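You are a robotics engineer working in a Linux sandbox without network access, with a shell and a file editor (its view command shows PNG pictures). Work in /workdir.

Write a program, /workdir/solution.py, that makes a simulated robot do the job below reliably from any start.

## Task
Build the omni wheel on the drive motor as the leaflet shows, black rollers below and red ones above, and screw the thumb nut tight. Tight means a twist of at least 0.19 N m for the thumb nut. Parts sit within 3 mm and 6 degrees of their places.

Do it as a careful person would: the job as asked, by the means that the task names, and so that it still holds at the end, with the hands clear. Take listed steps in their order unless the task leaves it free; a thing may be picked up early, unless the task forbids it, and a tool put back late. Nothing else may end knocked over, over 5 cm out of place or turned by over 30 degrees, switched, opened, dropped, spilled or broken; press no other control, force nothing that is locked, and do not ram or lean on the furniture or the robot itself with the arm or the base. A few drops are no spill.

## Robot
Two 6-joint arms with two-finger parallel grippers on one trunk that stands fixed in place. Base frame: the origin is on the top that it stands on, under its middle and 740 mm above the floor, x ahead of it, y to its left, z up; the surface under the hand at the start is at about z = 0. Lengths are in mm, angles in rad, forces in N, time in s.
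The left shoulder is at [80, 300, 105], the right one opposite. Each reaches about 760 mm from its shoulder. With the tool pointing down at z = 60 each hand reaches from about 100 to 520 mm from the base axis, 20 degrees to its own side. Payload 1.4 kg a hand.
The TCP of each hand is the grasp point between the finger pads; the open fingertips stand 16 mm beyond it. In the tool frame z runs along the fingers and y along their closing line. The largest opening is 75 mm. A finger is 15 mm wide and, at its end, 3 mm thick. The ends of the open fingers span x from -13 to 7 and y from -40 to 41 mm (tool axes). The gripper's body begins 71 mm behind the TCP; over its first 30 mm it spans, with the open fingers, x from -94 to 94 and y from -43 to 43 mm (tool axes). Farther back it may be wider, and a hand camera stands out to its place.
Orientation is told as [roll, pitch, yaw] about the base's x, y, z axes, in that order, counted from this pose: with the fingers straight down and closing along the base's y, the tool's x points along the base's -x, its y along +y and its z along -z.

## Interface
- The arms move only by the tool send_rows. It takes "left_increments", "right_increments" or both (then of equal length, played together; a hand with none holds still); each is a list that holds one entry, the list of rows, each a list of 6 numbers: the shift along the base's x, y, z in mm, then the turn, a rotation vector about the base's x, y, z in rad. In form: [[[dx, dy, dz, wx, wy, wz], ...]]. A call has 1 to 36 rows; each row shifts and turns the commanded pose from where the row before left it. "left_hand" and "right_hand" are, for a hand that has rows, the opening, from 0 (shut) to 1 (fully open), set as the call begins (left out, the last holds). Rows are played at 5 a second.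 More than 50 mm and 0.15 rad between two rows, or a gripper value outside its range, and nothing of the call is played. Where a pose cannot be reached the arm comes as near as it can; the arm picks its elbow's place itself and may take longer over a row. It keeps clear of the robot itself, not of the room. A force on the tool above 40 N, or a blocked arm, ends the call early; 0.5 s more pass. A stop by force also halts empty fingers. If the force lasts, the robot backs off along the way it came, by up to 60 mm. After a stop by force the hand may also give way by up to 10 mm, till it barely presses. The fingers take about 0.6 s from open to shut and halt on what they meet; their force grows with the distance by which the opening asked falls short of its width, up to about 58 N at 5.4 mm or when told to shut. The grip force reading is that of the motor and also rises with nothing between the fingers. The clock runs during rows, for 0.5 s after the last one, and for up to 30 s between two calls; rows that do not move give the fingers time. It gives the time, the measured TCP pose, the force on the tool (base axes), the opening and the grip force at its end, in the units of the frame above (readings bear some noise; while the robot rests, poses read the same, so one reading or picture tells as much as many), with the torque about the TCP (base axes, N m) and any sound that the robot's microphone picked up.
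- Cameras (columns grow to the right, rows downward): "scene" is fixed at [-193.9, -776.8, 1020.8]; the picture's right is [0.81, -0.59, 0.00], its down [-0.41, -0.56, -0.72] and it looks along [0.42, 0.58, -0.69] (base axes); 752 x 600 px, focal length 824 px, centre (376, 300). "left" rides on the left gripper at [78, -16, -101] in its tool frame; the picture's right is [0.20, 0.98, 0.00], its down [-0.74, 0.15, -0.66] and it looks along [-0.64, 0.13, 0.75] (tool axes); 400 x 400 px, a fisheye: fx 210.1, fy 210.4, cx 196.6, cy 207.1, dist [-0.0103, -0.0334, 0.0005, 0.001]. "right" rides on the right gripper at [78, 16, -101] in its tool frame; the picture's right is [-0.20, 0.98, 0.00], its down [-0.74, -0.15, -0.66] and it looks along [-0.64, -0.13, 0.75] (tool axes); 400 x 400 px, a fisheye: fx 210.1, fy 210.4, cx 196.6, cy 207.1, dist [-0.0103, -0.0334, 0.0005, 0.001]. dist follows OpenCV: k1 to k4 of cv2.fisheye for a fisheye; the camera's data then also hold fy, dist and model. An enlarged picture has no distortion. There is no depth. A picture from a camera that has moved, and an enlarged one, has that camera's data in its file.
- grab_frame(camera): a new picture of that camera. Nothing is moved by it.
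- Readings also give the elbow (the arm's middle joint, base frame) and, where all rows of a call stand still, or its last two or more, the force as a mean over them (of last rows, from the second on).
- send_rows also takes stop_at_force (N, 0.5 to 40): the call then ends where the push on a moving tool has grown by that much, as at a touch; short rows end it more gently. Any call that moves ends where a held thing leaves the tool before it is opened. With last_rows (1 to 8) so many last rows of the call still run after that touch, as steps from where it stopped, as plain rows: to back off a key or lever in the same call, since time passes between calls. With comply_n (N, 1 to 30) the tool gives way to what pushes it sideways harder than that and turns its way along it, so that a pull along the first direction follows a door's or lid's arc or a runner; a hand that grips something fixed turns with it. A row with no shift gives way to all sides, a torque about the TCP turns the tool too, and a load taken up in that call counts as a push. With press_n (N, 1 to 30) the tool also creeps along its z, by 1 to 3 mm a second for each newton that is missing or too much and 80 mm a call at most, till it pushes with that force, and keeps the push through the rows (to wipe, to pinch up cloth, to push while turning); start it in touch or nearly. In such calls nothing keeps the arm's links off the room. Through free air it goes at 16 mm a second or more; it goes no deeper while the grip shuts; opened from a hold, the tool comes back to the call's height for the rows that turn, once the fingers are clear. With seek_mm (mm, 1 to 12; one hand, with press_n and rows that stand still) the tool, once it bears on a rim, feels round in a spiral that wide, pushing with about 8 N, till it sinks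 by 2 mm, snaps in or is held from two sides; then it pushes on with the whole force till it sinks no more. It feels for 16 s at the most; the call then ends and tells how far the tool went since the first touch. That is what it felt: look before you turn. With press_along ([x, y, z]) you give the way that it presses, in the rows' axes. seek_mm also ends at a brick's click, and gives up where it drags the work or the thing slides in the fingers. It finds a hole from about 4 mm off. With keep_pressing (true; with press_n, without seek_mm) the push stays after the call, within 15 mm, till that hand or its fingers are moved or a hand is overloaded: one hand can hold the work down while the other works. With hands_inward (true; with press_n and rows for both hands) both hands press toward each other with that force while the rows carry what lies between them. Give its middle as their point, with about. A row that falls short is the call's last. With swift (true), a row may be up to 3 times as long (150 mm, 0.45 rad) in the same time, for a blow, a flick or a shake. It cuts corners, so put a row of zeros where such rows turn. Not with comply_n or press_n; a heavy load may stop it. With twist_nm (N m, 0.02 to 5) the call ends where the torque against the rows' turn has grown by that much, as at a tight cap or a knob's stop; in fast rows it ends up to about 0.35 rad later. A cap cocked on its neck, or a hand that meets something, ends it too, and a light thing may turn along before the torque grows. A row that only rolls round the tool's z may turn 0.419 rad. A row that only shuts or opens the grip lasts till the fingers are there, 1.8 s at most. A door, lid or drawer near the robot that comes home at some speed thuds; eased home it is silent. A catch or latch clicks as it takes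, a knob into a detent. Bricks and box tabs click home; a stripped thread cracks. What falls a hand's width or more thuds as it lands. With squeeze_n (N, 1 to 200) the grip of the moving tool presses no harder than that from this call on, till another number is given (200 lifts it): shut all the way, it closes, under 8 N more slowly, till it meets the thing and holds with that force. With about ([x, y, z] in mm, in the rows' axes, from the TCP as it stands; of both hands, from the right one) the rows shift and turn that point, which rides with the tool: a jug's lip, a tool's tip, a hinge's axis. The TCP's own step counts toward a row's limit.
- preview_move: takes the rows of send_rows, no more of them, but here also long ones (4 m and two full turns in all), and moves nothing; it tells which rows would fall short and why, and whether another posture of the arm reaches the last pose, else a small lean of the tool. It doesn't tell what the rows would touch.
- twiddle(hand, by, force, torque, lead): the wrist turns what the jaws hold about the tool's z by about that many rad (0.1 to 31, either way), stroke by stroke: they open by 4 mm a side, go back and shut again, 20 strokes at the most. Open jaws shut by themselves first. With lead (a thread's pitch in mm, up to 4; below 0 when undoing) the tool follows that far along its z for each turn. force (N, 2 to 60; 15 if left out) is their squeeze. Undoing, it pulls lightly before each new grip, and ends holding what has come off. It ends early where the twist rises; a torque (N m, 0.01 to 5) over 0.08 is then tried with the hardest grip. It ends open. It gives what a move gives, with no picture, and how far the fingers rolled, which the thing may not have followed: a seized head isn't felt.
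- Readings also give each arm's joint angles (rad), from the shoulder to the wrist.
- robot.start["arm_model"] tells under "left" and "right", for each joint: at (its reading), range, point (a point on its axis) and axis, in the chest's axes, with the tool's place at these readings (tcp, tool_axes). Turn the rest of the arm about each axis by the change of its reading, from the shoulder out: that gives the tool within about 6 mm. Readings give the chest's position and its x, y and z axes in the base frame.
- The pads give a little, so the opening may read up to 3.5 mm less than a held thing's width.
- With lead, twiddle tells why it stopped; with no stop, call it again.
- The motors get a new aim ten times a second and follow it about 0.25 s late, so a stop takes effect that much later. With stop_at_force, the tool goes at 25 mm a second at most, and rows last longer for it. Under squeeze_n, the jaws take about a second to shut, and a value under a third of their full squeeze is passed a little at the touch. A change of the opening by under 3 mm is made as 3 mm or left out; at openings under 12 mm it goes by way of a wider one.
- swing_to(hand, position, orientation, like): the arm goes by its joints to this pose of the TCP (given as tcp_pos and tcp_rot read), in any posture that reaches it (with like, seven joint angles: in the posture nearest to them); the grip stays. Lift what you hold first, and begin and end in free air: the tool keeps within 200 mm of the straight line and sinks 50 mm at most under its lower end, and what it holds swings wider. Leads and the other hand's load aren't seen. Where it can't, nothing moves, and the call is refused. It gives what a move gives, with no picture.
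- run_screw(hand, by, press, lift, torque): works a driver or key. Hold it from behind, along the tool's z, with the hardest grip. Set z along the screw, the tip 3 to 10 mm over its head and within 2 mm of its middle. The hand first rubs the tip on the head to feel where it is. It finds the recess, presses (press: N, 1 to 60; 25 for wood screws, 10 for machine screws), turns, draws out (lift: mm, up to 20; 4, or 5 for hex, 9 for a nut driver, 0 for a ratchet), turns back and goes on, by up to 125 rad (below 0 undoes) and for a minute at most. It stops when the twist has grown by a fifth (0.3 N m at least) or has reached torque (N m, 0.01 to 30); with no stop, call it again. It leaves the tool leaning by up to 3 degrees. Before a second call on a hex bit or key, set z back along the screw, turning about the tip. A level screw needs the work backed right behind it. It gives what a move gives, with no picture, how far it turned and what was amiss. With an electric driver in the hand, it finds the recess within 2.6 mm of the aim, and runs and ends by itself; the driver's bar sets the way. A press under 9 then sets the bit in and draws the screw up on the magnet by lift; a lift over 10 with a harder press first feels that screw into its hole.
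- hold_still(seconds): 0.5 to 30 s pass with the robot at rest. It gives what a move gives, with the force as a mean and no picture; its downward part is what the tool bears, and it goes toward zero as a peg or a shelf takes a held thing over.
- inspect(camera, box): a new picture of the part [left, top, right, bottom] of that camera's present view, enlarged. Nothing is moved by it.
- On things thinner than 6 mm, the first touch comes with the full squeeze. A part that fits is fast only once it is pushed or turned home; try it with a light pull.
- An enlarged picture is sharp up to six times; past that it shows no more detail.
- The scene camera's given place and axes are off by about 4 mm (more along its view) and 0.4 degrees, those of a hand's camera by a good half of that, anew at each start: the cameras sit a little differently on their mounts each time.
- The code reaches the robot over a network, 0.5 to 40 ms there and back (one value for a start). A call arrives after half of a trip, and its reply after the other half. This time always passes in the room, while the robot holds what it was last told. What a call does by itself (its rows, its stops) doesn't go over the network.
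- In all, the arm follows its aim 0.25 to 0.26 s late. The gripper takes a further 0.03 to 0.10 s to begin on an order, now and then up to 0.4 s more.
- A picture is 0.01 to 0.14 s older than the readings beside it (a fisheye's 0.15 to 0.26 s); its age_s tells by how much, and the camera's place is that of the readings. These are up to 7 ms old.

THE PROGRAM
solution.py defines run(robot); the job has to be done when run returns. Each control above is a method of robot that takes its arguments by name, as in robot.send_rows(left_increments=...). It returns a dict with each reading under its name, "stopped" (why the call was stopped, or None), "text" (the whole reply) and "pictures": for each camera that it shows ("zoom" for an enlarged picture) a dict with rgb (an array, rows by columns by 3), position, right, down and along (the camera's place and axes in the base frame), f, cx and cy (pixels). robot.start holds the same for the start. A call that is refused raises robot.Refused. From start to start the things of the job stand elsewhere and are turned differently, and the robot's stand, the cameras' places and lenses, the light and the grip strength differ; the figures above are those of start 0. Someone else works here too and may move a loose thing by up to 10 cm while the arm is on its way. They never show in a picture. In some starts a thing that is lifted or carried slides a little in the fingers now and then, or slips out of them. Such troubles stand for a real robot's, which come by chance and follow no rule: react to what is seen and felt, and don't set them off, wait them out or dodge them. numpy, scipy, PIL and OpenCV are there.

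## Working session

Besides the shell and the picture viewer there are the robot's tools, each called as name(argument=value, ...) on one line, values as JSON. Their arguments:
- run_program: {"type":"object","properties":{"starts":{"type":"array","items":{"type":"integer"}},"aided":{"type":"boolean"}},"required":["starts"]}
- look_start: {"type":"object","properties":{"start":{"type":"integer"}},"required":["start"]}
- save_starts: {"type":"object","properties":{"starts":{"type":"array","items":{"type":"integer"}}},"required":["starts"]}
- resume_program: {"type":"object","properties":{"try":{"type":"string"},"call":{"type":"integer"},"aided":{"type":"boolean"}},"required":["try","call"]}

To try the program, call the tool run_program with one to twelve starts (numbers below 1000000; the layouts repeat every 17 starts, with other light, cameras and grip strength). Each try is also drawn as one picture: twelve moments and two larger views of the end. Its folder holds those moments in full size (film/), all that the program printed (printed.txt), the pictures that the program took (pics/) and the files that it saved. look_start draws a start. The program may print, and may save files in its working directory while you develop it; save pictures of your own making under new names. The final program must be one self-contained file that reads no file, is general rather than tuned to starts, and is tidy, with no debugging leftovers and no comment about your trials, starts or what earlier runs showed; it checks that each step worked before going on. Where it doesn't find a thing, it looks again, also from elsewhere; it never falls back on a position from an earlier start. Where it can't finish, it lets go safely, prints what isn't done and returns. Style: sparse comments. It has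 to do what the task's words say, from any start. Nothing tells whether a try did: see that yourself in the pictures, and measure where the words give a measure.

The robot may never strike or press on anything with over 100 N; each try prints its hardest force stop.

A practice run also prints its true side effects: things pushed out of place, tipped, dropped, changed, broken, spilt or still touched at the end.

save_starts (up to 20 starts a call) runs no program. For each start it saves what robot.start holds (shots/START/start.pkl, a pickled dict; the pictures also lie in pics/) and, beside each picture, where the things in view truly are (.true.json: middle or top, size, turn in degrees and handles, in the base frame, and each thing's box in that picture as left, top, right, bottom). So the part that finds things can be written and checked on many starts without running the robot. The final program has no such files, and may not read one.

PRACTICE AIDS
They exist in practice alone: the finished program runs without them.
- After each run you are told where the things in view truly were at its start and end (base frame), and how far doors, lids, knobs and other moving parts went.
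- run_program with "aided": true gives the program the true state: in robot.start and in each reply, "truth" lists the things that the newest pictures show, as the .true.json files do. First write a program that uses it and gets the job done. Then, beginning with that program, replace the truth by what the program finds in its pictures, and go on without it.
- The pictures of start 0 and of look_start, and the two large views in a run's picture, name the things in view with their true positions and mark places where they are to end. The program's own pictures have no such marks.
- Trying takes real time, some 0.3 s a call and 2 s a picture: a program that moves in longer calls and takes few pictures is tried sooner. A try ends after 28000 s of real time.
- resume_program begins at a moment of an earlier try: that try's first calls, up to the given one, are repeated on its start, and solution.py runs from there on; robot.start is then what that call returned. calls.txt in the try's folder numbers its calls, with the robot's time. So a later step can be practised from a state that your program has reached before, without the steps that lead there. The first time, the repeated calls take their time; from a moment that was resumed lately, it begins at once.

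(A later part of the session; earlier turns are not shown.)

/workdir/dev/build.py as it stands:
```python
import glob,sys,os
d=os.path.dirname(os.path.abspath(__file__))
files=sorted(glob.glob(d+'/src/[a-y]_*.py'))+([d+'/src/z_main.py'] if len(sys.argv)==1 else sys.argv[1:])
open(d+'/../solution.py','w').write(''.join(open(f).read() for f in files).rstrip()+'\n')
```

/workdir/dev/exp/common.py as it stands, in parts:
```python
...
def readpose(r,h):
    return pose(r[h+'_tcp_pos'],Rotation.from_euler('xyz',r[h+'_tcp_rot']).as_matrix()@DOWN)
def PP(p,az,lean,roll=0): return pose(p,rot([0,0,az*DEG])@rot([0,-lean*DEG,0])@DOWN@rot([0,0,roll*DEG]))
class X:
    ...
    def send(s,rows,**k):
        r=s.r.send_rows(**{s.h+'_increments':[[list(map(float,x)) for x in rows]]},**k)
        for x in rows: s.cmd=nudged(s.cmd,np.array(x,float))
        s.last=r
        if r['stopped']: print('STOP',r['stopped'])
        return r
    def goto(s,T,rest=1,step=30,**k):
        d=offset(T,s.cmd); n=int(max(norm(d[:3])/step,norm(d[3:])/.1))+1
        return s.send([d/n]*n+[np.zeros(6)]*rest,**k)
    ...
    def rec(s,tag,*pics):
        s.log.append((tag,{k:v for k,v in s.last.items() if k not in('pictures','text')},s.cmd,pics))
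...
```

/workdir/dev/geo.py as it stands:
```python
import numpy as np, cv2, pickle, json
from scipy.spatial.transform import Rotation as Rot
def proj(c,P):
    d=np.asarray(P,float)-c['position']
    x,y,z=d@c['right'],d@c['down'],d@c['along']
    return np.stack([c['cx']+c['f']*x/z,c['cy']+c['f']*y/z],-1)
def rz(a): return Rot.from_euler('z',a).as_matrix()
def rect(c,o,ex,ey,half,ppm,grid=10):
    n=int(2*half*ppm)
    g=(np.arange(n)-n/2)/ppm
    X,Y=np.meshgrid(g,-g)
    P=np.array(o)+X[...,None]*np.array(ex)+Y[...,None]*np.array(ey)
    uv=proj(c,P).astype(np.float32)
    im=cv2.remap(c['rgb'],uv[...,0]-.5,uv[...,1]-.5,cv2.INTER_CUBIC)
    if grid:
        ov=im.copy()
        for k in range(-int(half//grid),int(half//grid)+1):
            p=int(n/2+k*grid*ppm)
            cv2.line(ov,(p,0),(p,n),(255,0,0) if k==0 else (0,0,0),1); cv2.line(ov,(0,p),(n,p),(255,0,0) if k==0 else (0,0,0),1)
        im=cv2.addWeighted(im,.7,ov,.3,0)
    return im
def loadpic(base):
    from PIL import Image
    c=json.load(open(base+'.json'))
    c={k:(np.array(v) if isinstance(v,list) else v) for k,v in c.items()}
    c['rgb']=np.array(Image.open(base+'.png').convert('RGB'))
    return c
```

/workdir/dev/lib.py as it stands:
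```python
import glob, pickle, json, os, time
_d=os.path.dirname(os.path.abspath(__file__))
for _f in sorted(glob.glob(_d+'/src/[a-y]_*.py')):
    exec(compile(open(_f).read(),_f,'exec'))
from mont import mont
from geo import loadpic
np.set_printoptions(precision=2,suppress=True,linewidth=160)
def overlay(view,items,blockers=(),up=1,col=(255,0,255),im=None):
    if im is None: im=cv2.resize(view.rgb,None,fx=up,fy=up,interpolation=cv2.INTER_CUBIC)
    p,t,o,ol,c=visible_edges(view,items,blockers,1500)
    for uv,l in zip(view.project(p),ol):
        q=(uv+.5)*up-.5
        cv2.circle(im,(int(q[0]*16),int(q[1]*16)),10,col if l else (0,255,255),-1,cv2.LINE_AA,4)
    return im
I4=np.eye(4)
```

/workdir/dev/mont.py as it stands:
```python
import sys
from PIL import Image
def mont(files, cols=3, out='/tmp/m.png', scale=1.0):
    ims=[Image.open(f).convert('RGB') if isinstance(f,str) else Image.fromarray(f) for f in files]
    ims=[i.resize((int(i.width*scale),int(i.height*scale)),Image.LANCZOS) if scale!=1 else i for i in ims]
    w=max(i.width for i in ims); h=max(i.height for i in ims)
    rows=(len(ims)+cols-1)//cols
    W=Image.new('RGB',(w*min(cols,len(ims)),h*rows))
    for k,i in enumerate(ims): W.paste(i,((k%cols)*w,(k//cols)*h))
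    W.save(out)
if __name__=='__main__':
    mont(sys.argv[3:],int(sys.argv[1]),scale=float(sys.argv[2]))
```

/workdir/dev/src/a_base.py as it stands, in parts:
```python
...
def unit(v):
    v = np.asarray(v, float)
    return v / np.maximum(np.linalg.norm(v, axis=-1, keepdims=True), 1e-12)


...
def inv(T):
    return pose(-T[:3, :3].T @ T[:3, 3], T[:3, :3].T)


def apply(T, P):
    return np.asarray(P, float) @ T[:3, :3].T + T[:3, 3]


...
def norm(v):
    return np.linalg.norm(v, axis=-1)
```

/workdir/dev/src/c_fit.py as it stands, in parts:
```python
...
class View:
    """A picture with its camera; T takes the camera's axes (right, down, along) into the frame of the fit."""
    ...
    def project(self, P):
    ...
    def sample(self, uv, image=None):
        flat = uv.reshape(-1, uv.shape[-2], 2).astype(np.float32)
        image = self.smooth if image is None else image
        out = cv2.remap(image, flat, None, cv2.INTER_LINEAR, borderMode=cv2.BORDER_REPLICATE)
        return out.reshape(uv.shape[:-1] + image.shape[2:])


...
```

View /tmp/m.png

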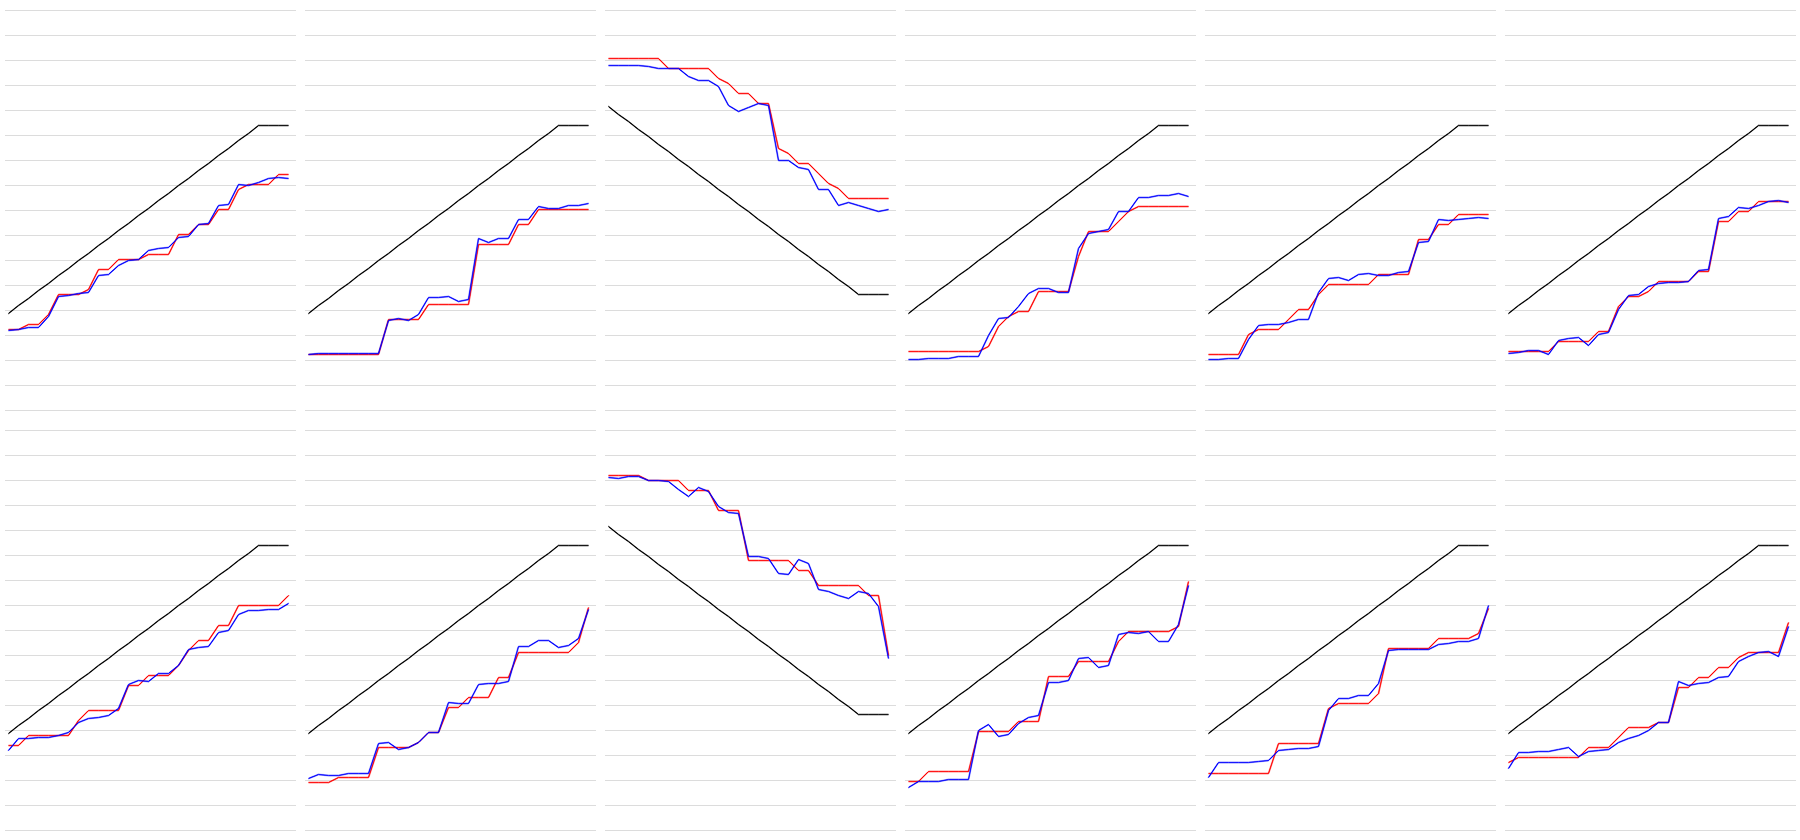

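```bash
cd /workdir/dev
cat > exp/e4.py <<'EOF'
def run(robot):
    for h,sg in (('right',-1),('left',1)):
        x=X(robot,h)
        x.goto(PP([330,sg*300,130],0,5),3)
        for o in (1,.6,.45,.17,0):
            x.send([np.zeros(6)]*4,**{h+'_hand':o})
            x.rec(('own',o),*[robot.inspect(camera=h,box=b)['pictures']['zoom'] for b in ([70,130,330,350],)])
        x.send([np.zeros(6)]*4,**{h+'_hand':1})
        if h=='left':
          for yaw in (0,50,100,-40,-90):
            x.goto(PP([370,sg*230,130],0,5,yaw),3)
            v=View(robot.start['pictures']['scene']); T=readpose(x.last,h); uv=v.project(apply(T,[0,0,-35])); s=75*v.f[0]/norm(T[:3,3]-v.eye)
            try: x.rec(('scene',yaw),robot.inspect(camera='scene',box=[int(a) for a in np.clip(np.r_[uv-s,uv+s],0,[752,600,752,600])])['pictures']['zoom'])
            except robot.Refused as e: print(e)
        pickle.dump(x.log,open(h+'.pkl','wb'))
EOF
python3 build.py exp/common.py exp/e4.py
```

```text
(no output)
```

run_program(starts=[3], aided=true)

```text
start 3: the program ran to its end; ended at 39 s after 34 calls; force stops 0; side effects: none; picture: runs/008_start3/film.png
truly, at the start (base frame, mm): drive motor middle [304.0, -117.0, 72.0], turned 18.0 degrees; white star plate middle [299.0, 98.0, 15.0], turned 91.0 degrees; blue star plate middle [344.0, 333.0, 21.0], turned 33.0 degrees; yellow star plate middle [445.0, 77.0, 18.0], turned -97.0 degrees; black roller middle [173.0, -302.0, 22.0], turned -74.0 degrees; black roller middle [246.0, -374.0, 22.0], turned -74.0 degrees; black roller middle [269.0, -274.0, 22.0], turned -74.0 degrees; black roller middle [342.0, -346.0, 22.0], turned -74.0 degrees; red roller middle [198.0, -388.0, 22.0], turned -74.0 degrees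; red roller middle [221.0, -288.0, 22.0], turned -74.0 degrees; red roller middle [294.0, -360.0, 22.0], turned -74.0 degrees; red roller middle [317.0, -260.0, 22.0], turned -74.0 degrees; thumb nut middle [550.0, -341.0, 8.0], turned -131.0 degrees; round block middle [402.0, 281.0, 7.0], turned -104.0 degrees; roller rack middle [258.0, -324.0, 13.0], turned -74.0 degrees; round block middle [330.0, 145.0, 7.0], turned -94.0 degrees
truly, at the end (base frame, mm): drive motor middle [304.0, -117.0, 72.0], turned 18.0 degrees; white star plate middle [299.0, 98.0, 15.0], turned 91.0 degrees; blue star plate middle [344.0, 333.0, 21.0], turned 33.0 degrees; yellow star plate middle [445.0, 77.0, 18.0], turned -97.0 degrees; black roller middle [173.0, -302.0, 22.0], turned -74.0 degrees; black roller middle [246.0, -374.0, 22.0], turned -74.0 degrees; black roller middle [269.0, -274.0, 22.0], turned -74.0 degrees; black roller middle [342.0, -346.0, 22.0], turned -74.0 degrees; red roller middle [198.0, -388.0, 22.0], turned -74.0 degrees; red roller middle [221.0, -288.0, 22.0], turned -74.0 degrees; red roller middle [294.0, -360.0, 22.0], turned -74.0 degrees; red roller middle [317.0, -260.0, 22.0], turned -74.0 degrees; thumb nut middle [550.0, -341.0, 8.0], turned -131.0 degrees; round block middle [402.0, 281.0, 7.0], turned -104.0 degrees; roller rack middle [258.0, -324.0, 13.0], turned -74.0 degrees; round block middle [330.0, 145.0, 7.0], turned -94.0 degrees
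```

```bash
cd /workdir/dev; python3 -c "
from lib import *
R=pickle.load(open('../runs/008_start3/right.pkl','rb'));L=pickle.load(open('../runs/008_start3/left.pkl','rb'))
print([(a[1]['right_finger_gap'],a[1]['right_grasp_force']) for a in R])
mont([np.vstack([np.hstack([a[3][0]['rgb'] for a in R[:5]]),np.hstack([a[3][0]['rgb'] for a in L[:5]]),np.hstack([cv2.resize(np.clip(a[3][0]['rgb'][:,76:676]*1.6,0,255).astype(np.uint8),(400,400)) for a in L[5:10]])])],1)
"
```

```text
[(75.1, 0.1), (44.9, 0.1), (33.9, 0.0), (13.0, 0.0), (0.0, 39.4)]
```

View /tmp/m.png

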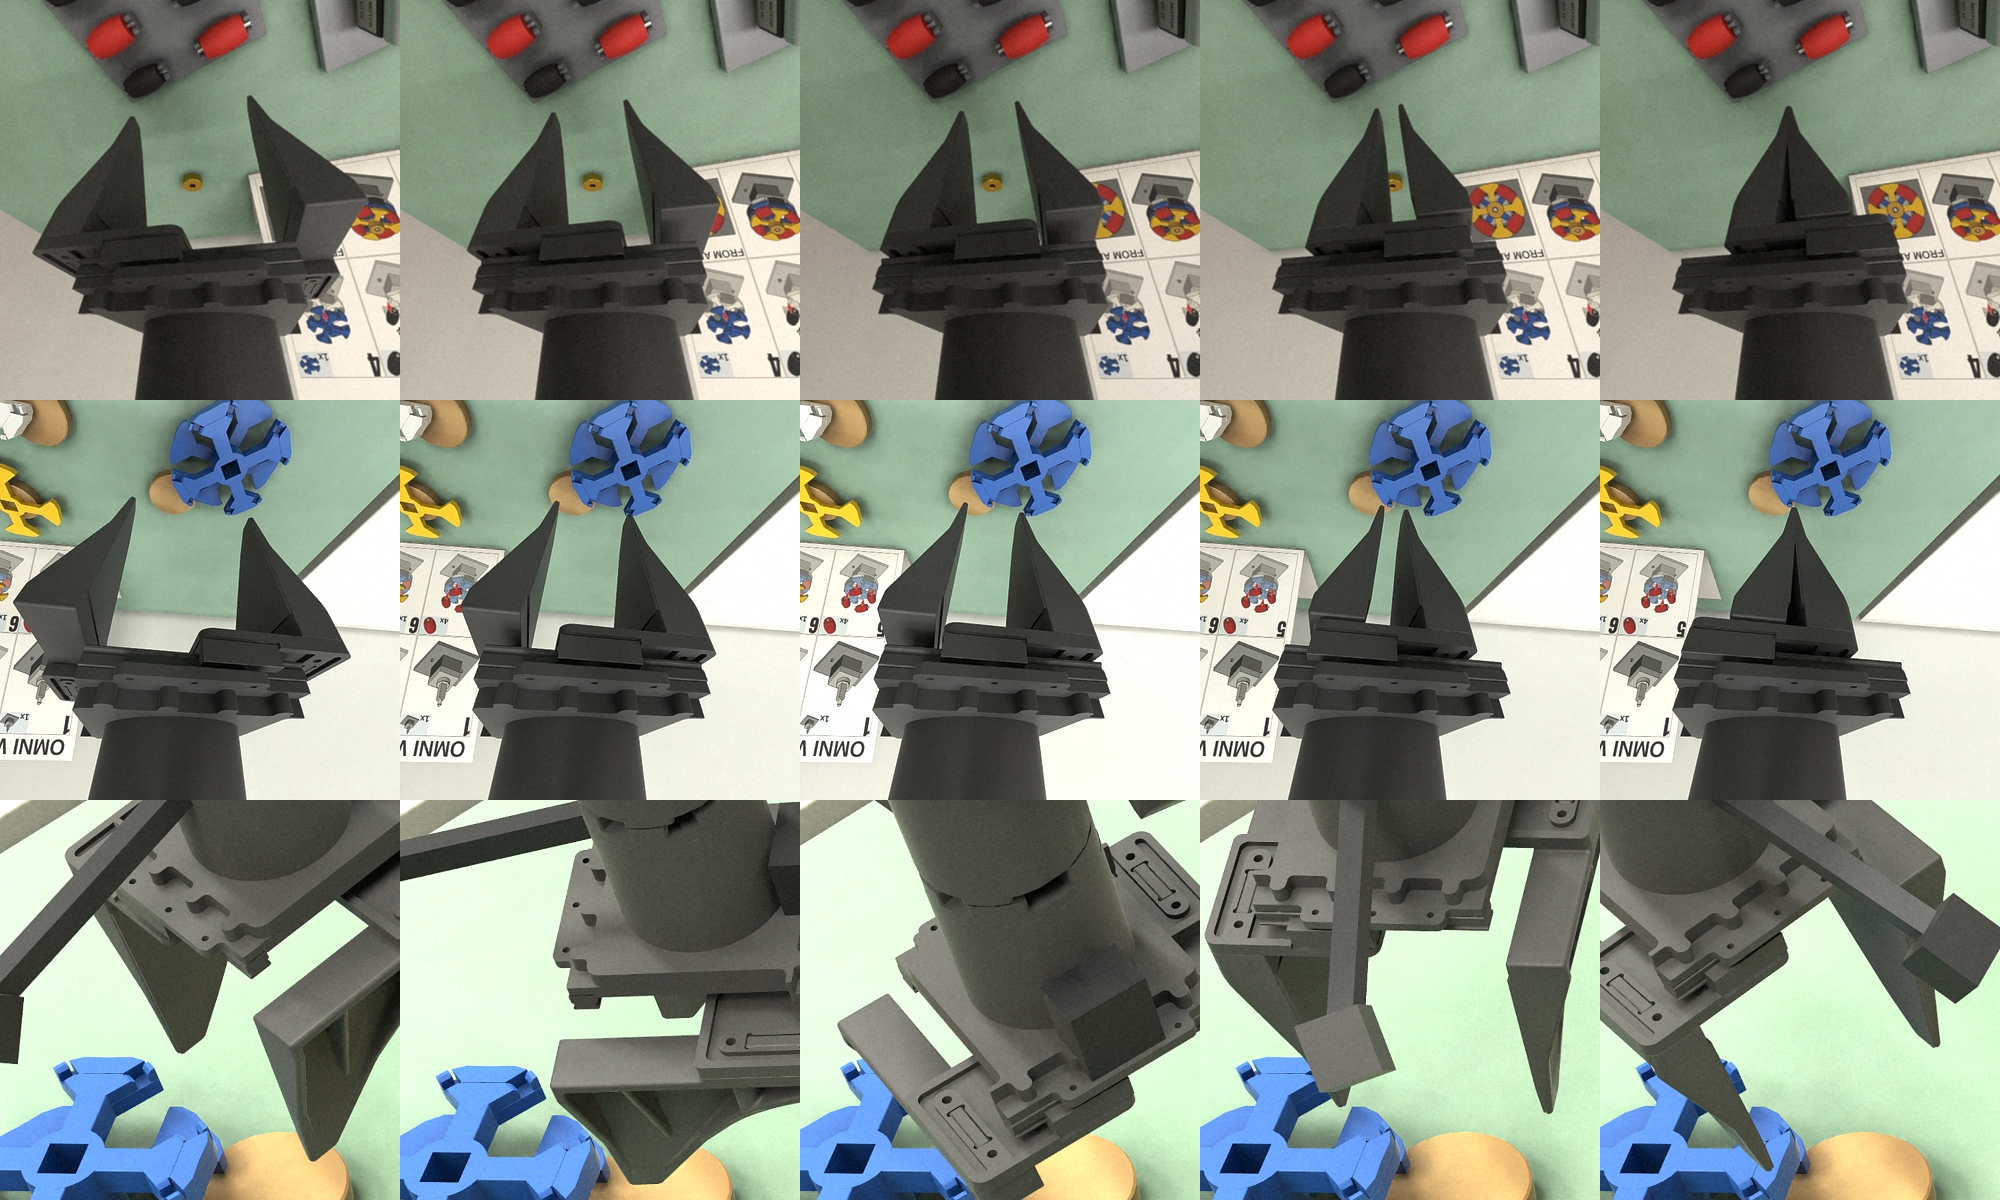

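```bash
cd /workdir/dev; cat > t7.py <<'EOF'
from lib import *
exec(open('exp/common.py').read())
def rectv(v,o,ex,ey,hx,hy,ppm,gain=1):
    X,Y=np.meshgrid((np.arange(int(2*hx*ppm))/ppm-hx),(np.arange(int(2*hy*ppm))/ppm-hy))
    im=v.sample(v.project(np.array(o)+X[...,None]*np.array(ex)+Y[...,None]*np.array(ey)),v.rgb)
    im=(255*np.clip(im/255.*gain,0,1)**.7).astype(np.uint8); ov=im.copy()
    for k in range(-20,21):
        cv2.line(ov,(int((hx+10*k)*ppm),0),(int((hx+10*k)*ppm),9999),(255,0,0) if k==0 else (0,0,255),1)
        cv2.line(ov,(0,int((hy+10*k)*ppm)),(9999,int((hy+10*k)*ppm)),(255,0,0) if k==0 else (0,0,255),1)
    return cv2.addWeighted(im,.7,ov,.3,0)
if __name__=='__main__':
  ims=[]
  for h,sg in (('left',1),('right',-1)):
    L=pickle.load(open(f'../runs/008_start3/{h}.pkl','rb'))
    def V(k):
        v=View(L[k][3][0]); v.T=inv(readpose(L[k][1],h))@v.T; return v
    print(V(0).T[:3,3])
    ims.append(rectv(V(0),[0,sg*37.5,-30],[1,0,0],[0,0,1],55,55,6,2))
    ims.append(rectv(V(0),[0,-sg*37.5,-30],[1,0,0],[0,0,1],55,55,6,2))
    ims.append(rectv(V(4),[3+46*.37,0,-30],[0,1,0],unit([-.37,0,1]),55,55,6,2))
  mont(ims,3)
EOF
python3 t7.py
```

```text
[ 77.7  -16.48 -99.95]
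[  77.47   16.12 -100.36]
```

View /tmp/m.png

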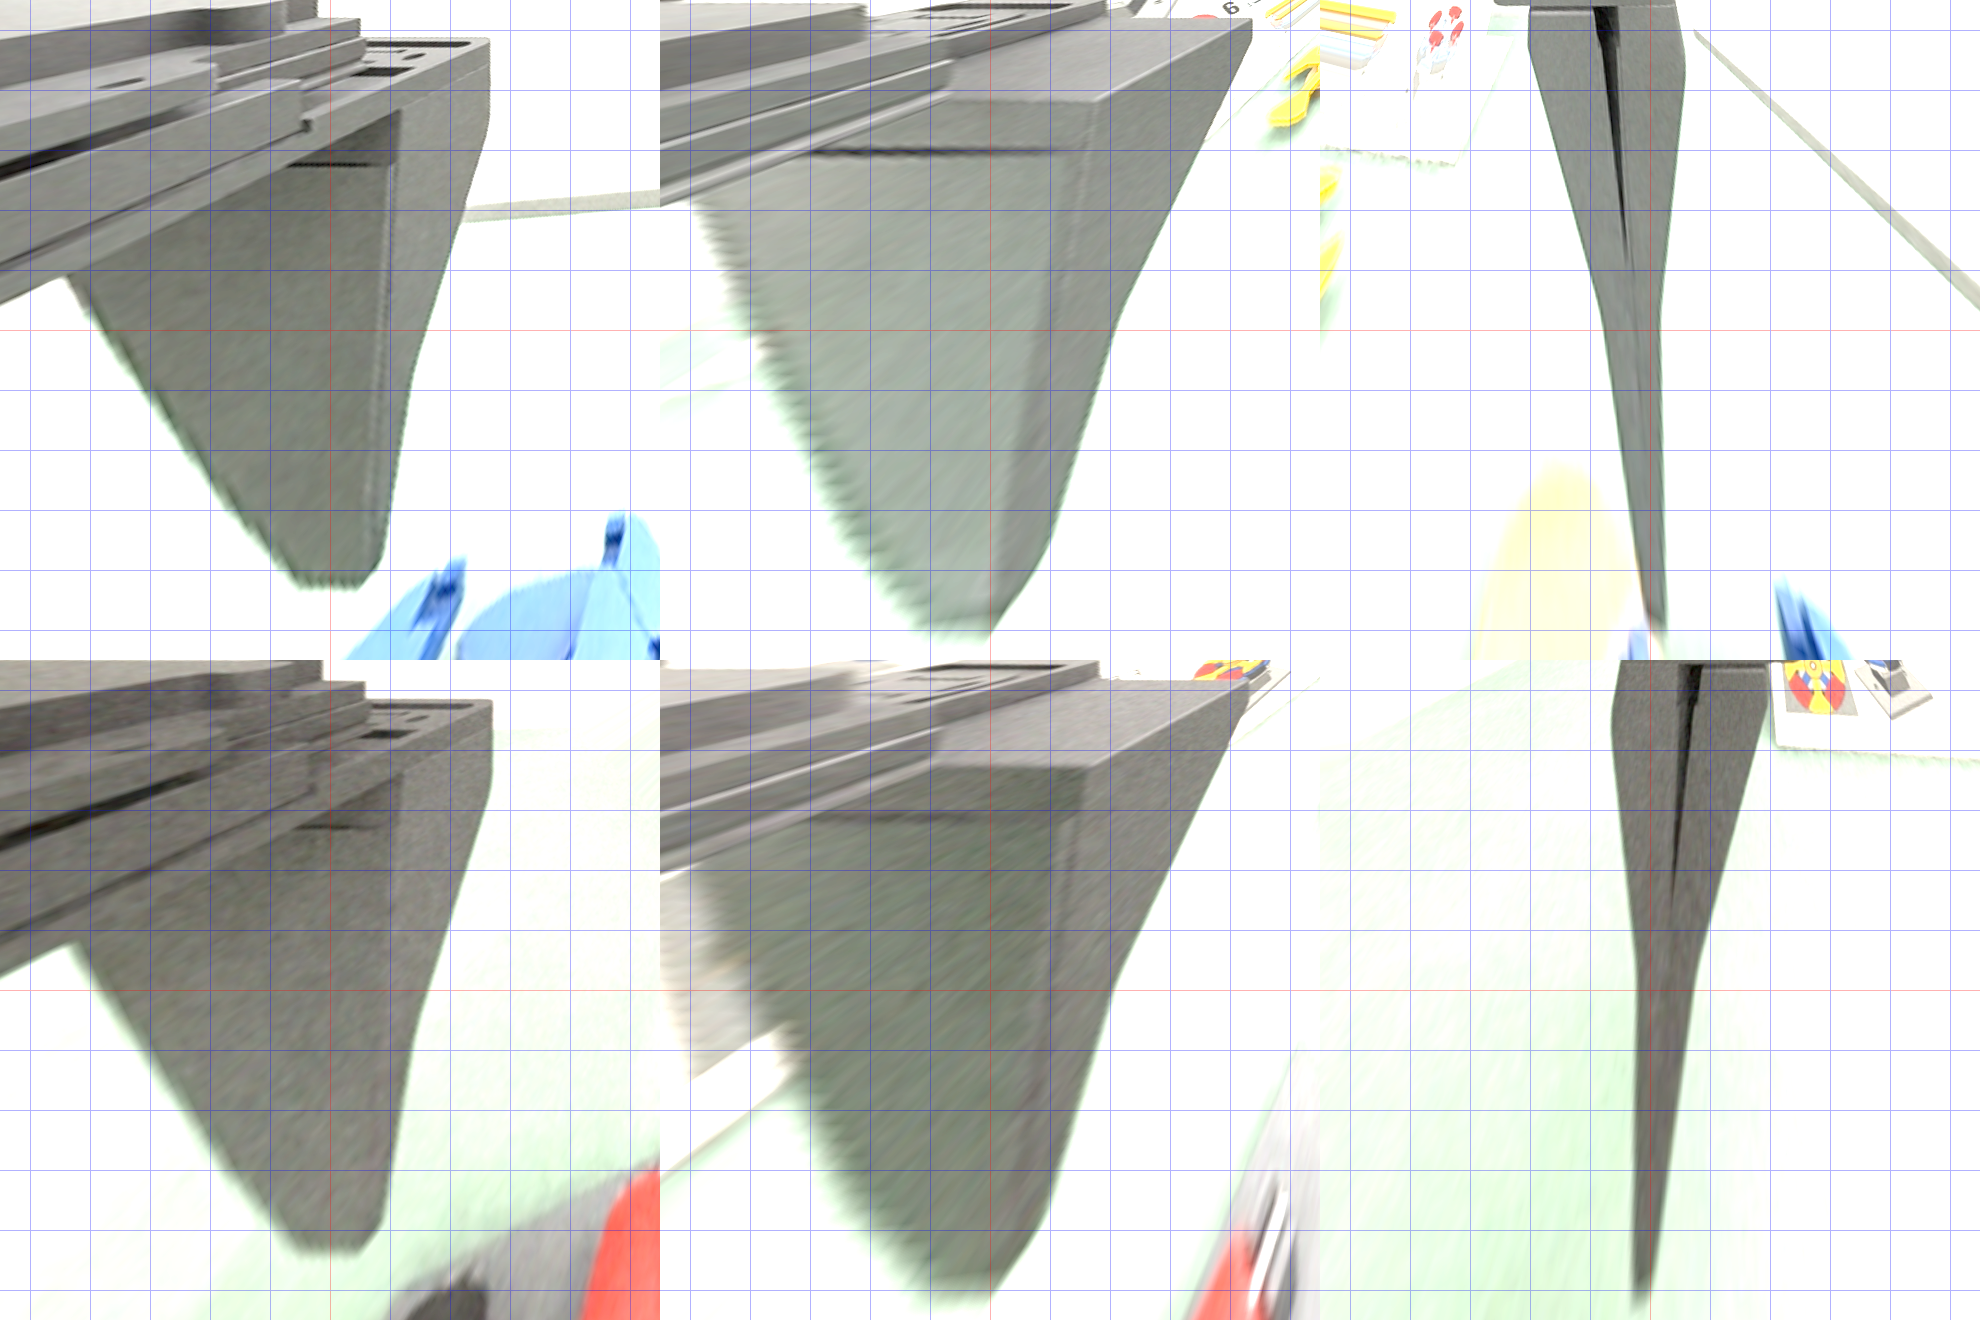

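```bash
cd /workdir; ls; ls dev dev/src dev/exp
```

```text
dev
pics
runs
shots
solution.py
start0
dev:
build.py
exp
geo.py
kin.py
lib.py
mont.py
src
t1.py
t2.py
t3.py
t4.py
t5.py
t6.py
t7.py

dev/exp:
common.py
e1.py
e2.py
e3.py
e4.py

dev/src:
a_base.py
b_shapes.py
c_fit.py
d_kin.py
```

```bash
cd /workdir/dev; cat build.py lib.py src/a_base.py src/b_shapes.py
```

```text
import glob,sys,os
d=os.path.dirname(os.path.abspath(__file__))
files=sorted(glob.glob(d+'/src/[a-y]_*.py'))+([d+'/src/z_main.py'] if len(sys.argv)==1 else sys.argv[1:])
open(d+'/../solution.py','w').write(''.join(open(f).read() for f in files).rstrip()+'\n')
import glob, pickle, json, os, time
_d=os.path.dirname(os.path.abspath(__file__))
for _f in sorted(glob.glob(_d+'/src/[a-y]_*.py')):
    exec(compile(open(_f).read(),_f,'exec'))
from mont import mont
from geo import loadpic
np.set_printoptions(precision=2,suppress=True,linewidth=160)
def overlay(view,items,blockers=(),up=1,col=(255,0,255),im=None):
    if im is None: im=cv2.resize(view.rgb,None,fx=up,fy=up,interpolation=cv2.INTER_CUBIC)
    p,t,o,ol,c=visible_edges(view,items,blockers,1500)
    for uv,l in zip(view.project(p),ol):
        q=(uv+.5)*up-.5
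        cv2.circle(im,(int(q[0]*16),int(q[1]*16)),10,col if l else (0,255,255),-1,cv2.LINE_AA,4)
    return im
I4=np.eye(4)
"""Builds the omni wheel on the drive motor: white plate, black rollers, blue plate, red rollers, yellow plate, nut."""
import itertools

import cv2
import numpy as np
from scipy import ndimage
from scipy.spatial import ConvexHull
from scipy.spatial.transform import Rotation

DEG = np.pi / 180
UP = np.array([0.0, 0.0, 1.0])
DOWN = np.diag([-1.0, 1.0, -1.0])


# ---------------------------------------------------------------- poses

def unit(v):
    v = np.asarray(v, float)
    return v / np.maximum(np.linalg.norm(v, axis=-1, keepdims=True), 1e-12)


def rot(v):
    return cv2.Rodrigues(np.array(v, float))[0]


def rotvec(R):
    return Rotation.from_matrix(R).as_rotvec()


def pose(p=(0, 0, 0), R=None):
    T = np.eye(4)
    T[:3, 3] = p
    if R is not None:
        T[:3, :3] = R
    return T


def upright(p, yaw=0.0):
    return pose(p, rot([0, 0, yaw]))


def inv(T):
    return pose(-T[:3, :3].T @ T[:3, 3], T[:3, :3].T)


def apply(T, P):
    return np.asarray(P, float) @ T[:3, :3].T + T[:3, 3]


def shifted(T, d):
    return pose(T[:3, 3] + d, T[:3, :3])


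def nudged(T, x):
    return pose(T[:3, 3] + x[:3], rot(x[3:]) @ T[:3, :3])


def offset(A, B):
    """The shift and the turn that lead from pose B to pose A."""
    return np.r_[A[:3, 3] - B[:3, 3], rotvec(A[:3, :3] @ B[:3, :3].T)]


def yaw_of(T):
    return np.arctan2(T[1, 0] - T[0, 1], T[0, 0] + T[1, 1])


def tilt_of(T):
    return np.arccos(np.clip(T[2, 2], -1, 1))


def wrap(a, period=2 * np.pi):
    return (a + period / 2) % period - period / 2


def turn_between(a, b):
    axis = np.cross(a, b)
    return rot(unit(axis) * np.arctan2(np.linalg.norm(axis), np.dot(a, b)))


def norm(v):
    return np.linalg.norm(v, axis=-1)


# ---------------------------------------------------------------- shapes

class Solid:
    """A convex piece, with its outward planes and its edges cut into short lengths."""

    def __init__(self, points, colour=None, drawn=True):
        points = np.asarray(points, float)
        hull = ConvexHull(points)
        self.colour, self.points = colour, points[hull.vertices]
        self.planes = np.unique(hull.equations.round(5), axis=0)
        self.middle = (points.min(0) + points.max(0)) / 2
        self.radius = norm(points - self.middle).max()
        self.edges = []
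        if not drawn:
            return
        normals = hull.equations[:, :3]
        for i, (corners, others) in enumerate(zip(hull.simplices, hull.neighbors)):
            for k, j in enumerate(others):
                if j > i and normals[i] @ normals[j] < 0.99999:
                    a, b = points[np.delete(corners, k)]
                    n = int(np.ceil(norm(b - a) / 2.0))
                    self.edges += [[a + (b - a) * (m + 0.5) / n, (b - a) / n, normals[i], normals[j]]
                                   for m in range(n)]

    def outside(self, P):
        """How far points lie outside (a lower bound), negative within."""
        return (P @ self.planes[:, :3].T + self.planes[:, 3]).max(-1)

    def blocks(self, eye, P):
        ray = P - eye
        t = np.clip((ray @ (self.middle - eye)) / (ray * ray).sum(1), 0, 1)
        near = np.flatnonzero(norm(eye + t[:, None] * ray - self.middle) < self.radius)
        hit = np.zeros(len(P), bool)
        slope = ray[near] @ self.planes[:, :3].T
        slope[np.abs(slope) < 1e-9] = 1e-9
        t = -(self.planes[:, :3] @ eye + self.planes[:, 3]) / slope
        enter = np.where(slope < 0, t, 0).max(1, initial=0)
        hit[near] = enter < np.where(slope > 0, t, 1).min(1, initial=1)
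        return hit


class Shape:
    """A union of convex pieces; only the edges that lie on its surface are kept."""

    def __init__(self, solids):
        self.solids = solids
        edges = np.array([e for s in solids for e in s.edges]).reshape(-1, 4, 3)
        colour = np.array([s.colour for s in solids for _ in s.edges], object)
        p, n1, n2 = edges[:, 0], edges[:, 2], edges[:, 3]
        split = unit(n1 - n2)
        a, b = (self.outside(p + 0.25 * unit(n + k * split)) < 0 for n, k in ((n1, 3), (n2, -3)))
        a, b = a | (self.outside(p + 0.2 * (n1 - 0.5 * n2)) < 0), b | (self.outside(p + 0.2 * (n2 - 0.5 * n1)) < 0)
        sharp = (n1 * n2).sum(1) < 0.85
        keep = (self.outside(p + 0.1 * unit(n1 + n2)) > 0) & ~(sharp & (a | b))
        self.p, self.t, self.n1, self.n2 = edges[keep].transpose(1, 0, 2)
        self.sharp, self.colour = sharp[keep], colour[keep]
        self.points = np.concatenate([s.points for s in solids])

    def outside(self, P):
        return np.min([s.outside(P) for s in self.solids], 0)

    def blocks(self, eye, P):
        return np.any([s.blocks(eye, P) for s in self.solids], 0)


def ring(r, z, n=40):
    a = np.arange(n) * 2 * np.pi / n
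    return np.c_[r * np.cos(a), r * np.sin(a), np.full(n, z)]


def lathe(profile, n=40):
    return np.concatenate([ring(r, z, n) for r, z in profile])


def prism(outline, z0, z1, yaw=0.0):
    return apply(upright([0, 0, 0], yaw), [[x, y, z] for x, y in outline for z in (z0, z1)])


def box(x0, x1, y0, y1, z0, z1):
    return np.array(list(itertools.product((x0, x1), (y0, y1), (z0, z1))), float)


def rounded_box(hx, hy, z0, z1, r):
    a = np.linspace(0, np.pi / 2, 5)
    cap = np.array([[np.cos(u) * np.cos(v), np.sin(u) * np.cos(v), np.sin(v)] for u in a for v in a])
    corner = r * np.unique(cap.round(9), axis=0) + [hx - r, hy - r, (z1 - z0) / 2 - r]
    return np.concatenate([corner * s for s in box(-1, 1, -1, 1, -1, 1)]) + [0, 0, (z0 + z1) / 2]


HOLE, HUB, SEAT_RADIUS = 8.3, 17.0, 46.0
QUARTERS = np.arange(4) * np.pi / 2


def hub(z0, z1, colour):
    a = np.linspace(-np.pi / 4, np.pi / 4, 11)
    outline = [(HOLE, -HOLE), (HOLE, HOLE)] + list(zip(HUB * np.cos(a), HUB * np.sin(a)))
    return [Solid(prism(outline, z0, z1, q), colour) for q in QUARTERS]


def star(z0, z1, yaw, colour, notched):
    """Four arms with wedge-shaped heads; at yaw 0 they lie on the diagonals."""
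    rim = [(52.4, 21), (52.4, 26.5), (48.5, 33.9), (41, 41), (21, 21)]
    spoke = [(13, -6.5), (13, 6.5), (38, 6.5), (38, -6.5)]
    pieces = []
    for q in QUARTERS + yaw:
        pieces.append(prism(spoke, z0, z1, q + np.pi / 4))
        for flip in (1, -1):
            half = [prism(rim, z0, z1 - 6 if notched else z1)]
            if notched:
                half += [prism([(51.6, 27.7), (48.5, 33.9), (41, 41), (27.7, 27.7)], z1 - 6, z1),
                         np.r_[prism([(21, 21), (41.3, 21), (41.3, 27.7), (27.7, 27.7)], z1 - 6, z1),
                               box(42, 43, 21, 27.7, z1 - 6, z1 - 1.8)],
                         np.r_[box(50.6, 52.4, 21, 26.5, z1 - 6, z1), box(49, 50, 21, 26.5, z1 - 6, z1 - 1.8)]]
            pieces += [apply(upright([0, 0, 0], q), h if flip > 0 else h[:, [1, 0, 2]]) for h in half]
    return [Solid(p, colour) for p in pieces]


def roller(colour):
    x = np.linspace(-20, 20, 11)
    barrel = lathe(zip(13.5 - 4.0 * (x / 20) ** 2, x), 32)
    pin = lathe([(2.5, -26.5), (2.5, 26.5)], 16)
    return Shape([Solid(barrel[:, [2, 0, 1]], colour), Solid(pin[:, [2, 0, 1]], "steel")])


COLLAR_TOP, SQUARE_TOP, SHAFT_TOP = 78.0, 124.0, 143.0


def motor():
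    square = np.r_[box(-8, 8, -8, 8, COLLAR_TOP, SQUARE_TOP - 3), box(-6.3, 6.3, -6.3, 6.3, SQUARE_TOP - 1, SQUARE_TOP)]
    return Shape([Solid(rounded_box(65, 60, 0, 8, 1.5), "grey"),
                  Solid(rounded_box(30, 30, 4, 48, 4), "black"),
                  Solid(rounded_box(30, 30, 48, 66, 4), "steel"),
                  Solid(lathe([(17, 66), (17, COLLAR_TOP)]), "steel"),
                  Solid(square, "steel"),
                  Solid(lathe([(5, SQUARE_TOP), (5, SHAFT_TOP - 3), (4, SHAFT_TOP - 2)], 24), "steel"),
                  Solid(lathe([(4, SHAFT_TOP - 3), (4, SHAFT_TOP)], 24), "steel")])


def nut():
    a = np.linspace(0, np.pi / 4, 6)
    wedge = [(r * np.cos(u), r * np.sin(u)) for r, angles in ((17.8, a), (5.6, a[[0, -1]])) for u in angles]
    return Shape([Solid(prism(wedge, 4, 16, k * np.pi / 4), "brass") for k in range(8)])


SHAPES = {
    "white": Shape(hub(0, 12, "white") + star(0, 12, 0, "white", True)),
    "blue": Shape(hub(0, 28, "blue") + star(0, 7, 0, "blue", False) + star(16, 28, np.pi / 4, "blue", True)),
    "yellow": Shape(hub(0, 7, "yellow") + star(0, 7, np.pi / 4, "yellow", False)),
    "black": roller("black"),
    "red": roller("red"),
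    "nut": nut(),
    "motor": motor(),
}
```

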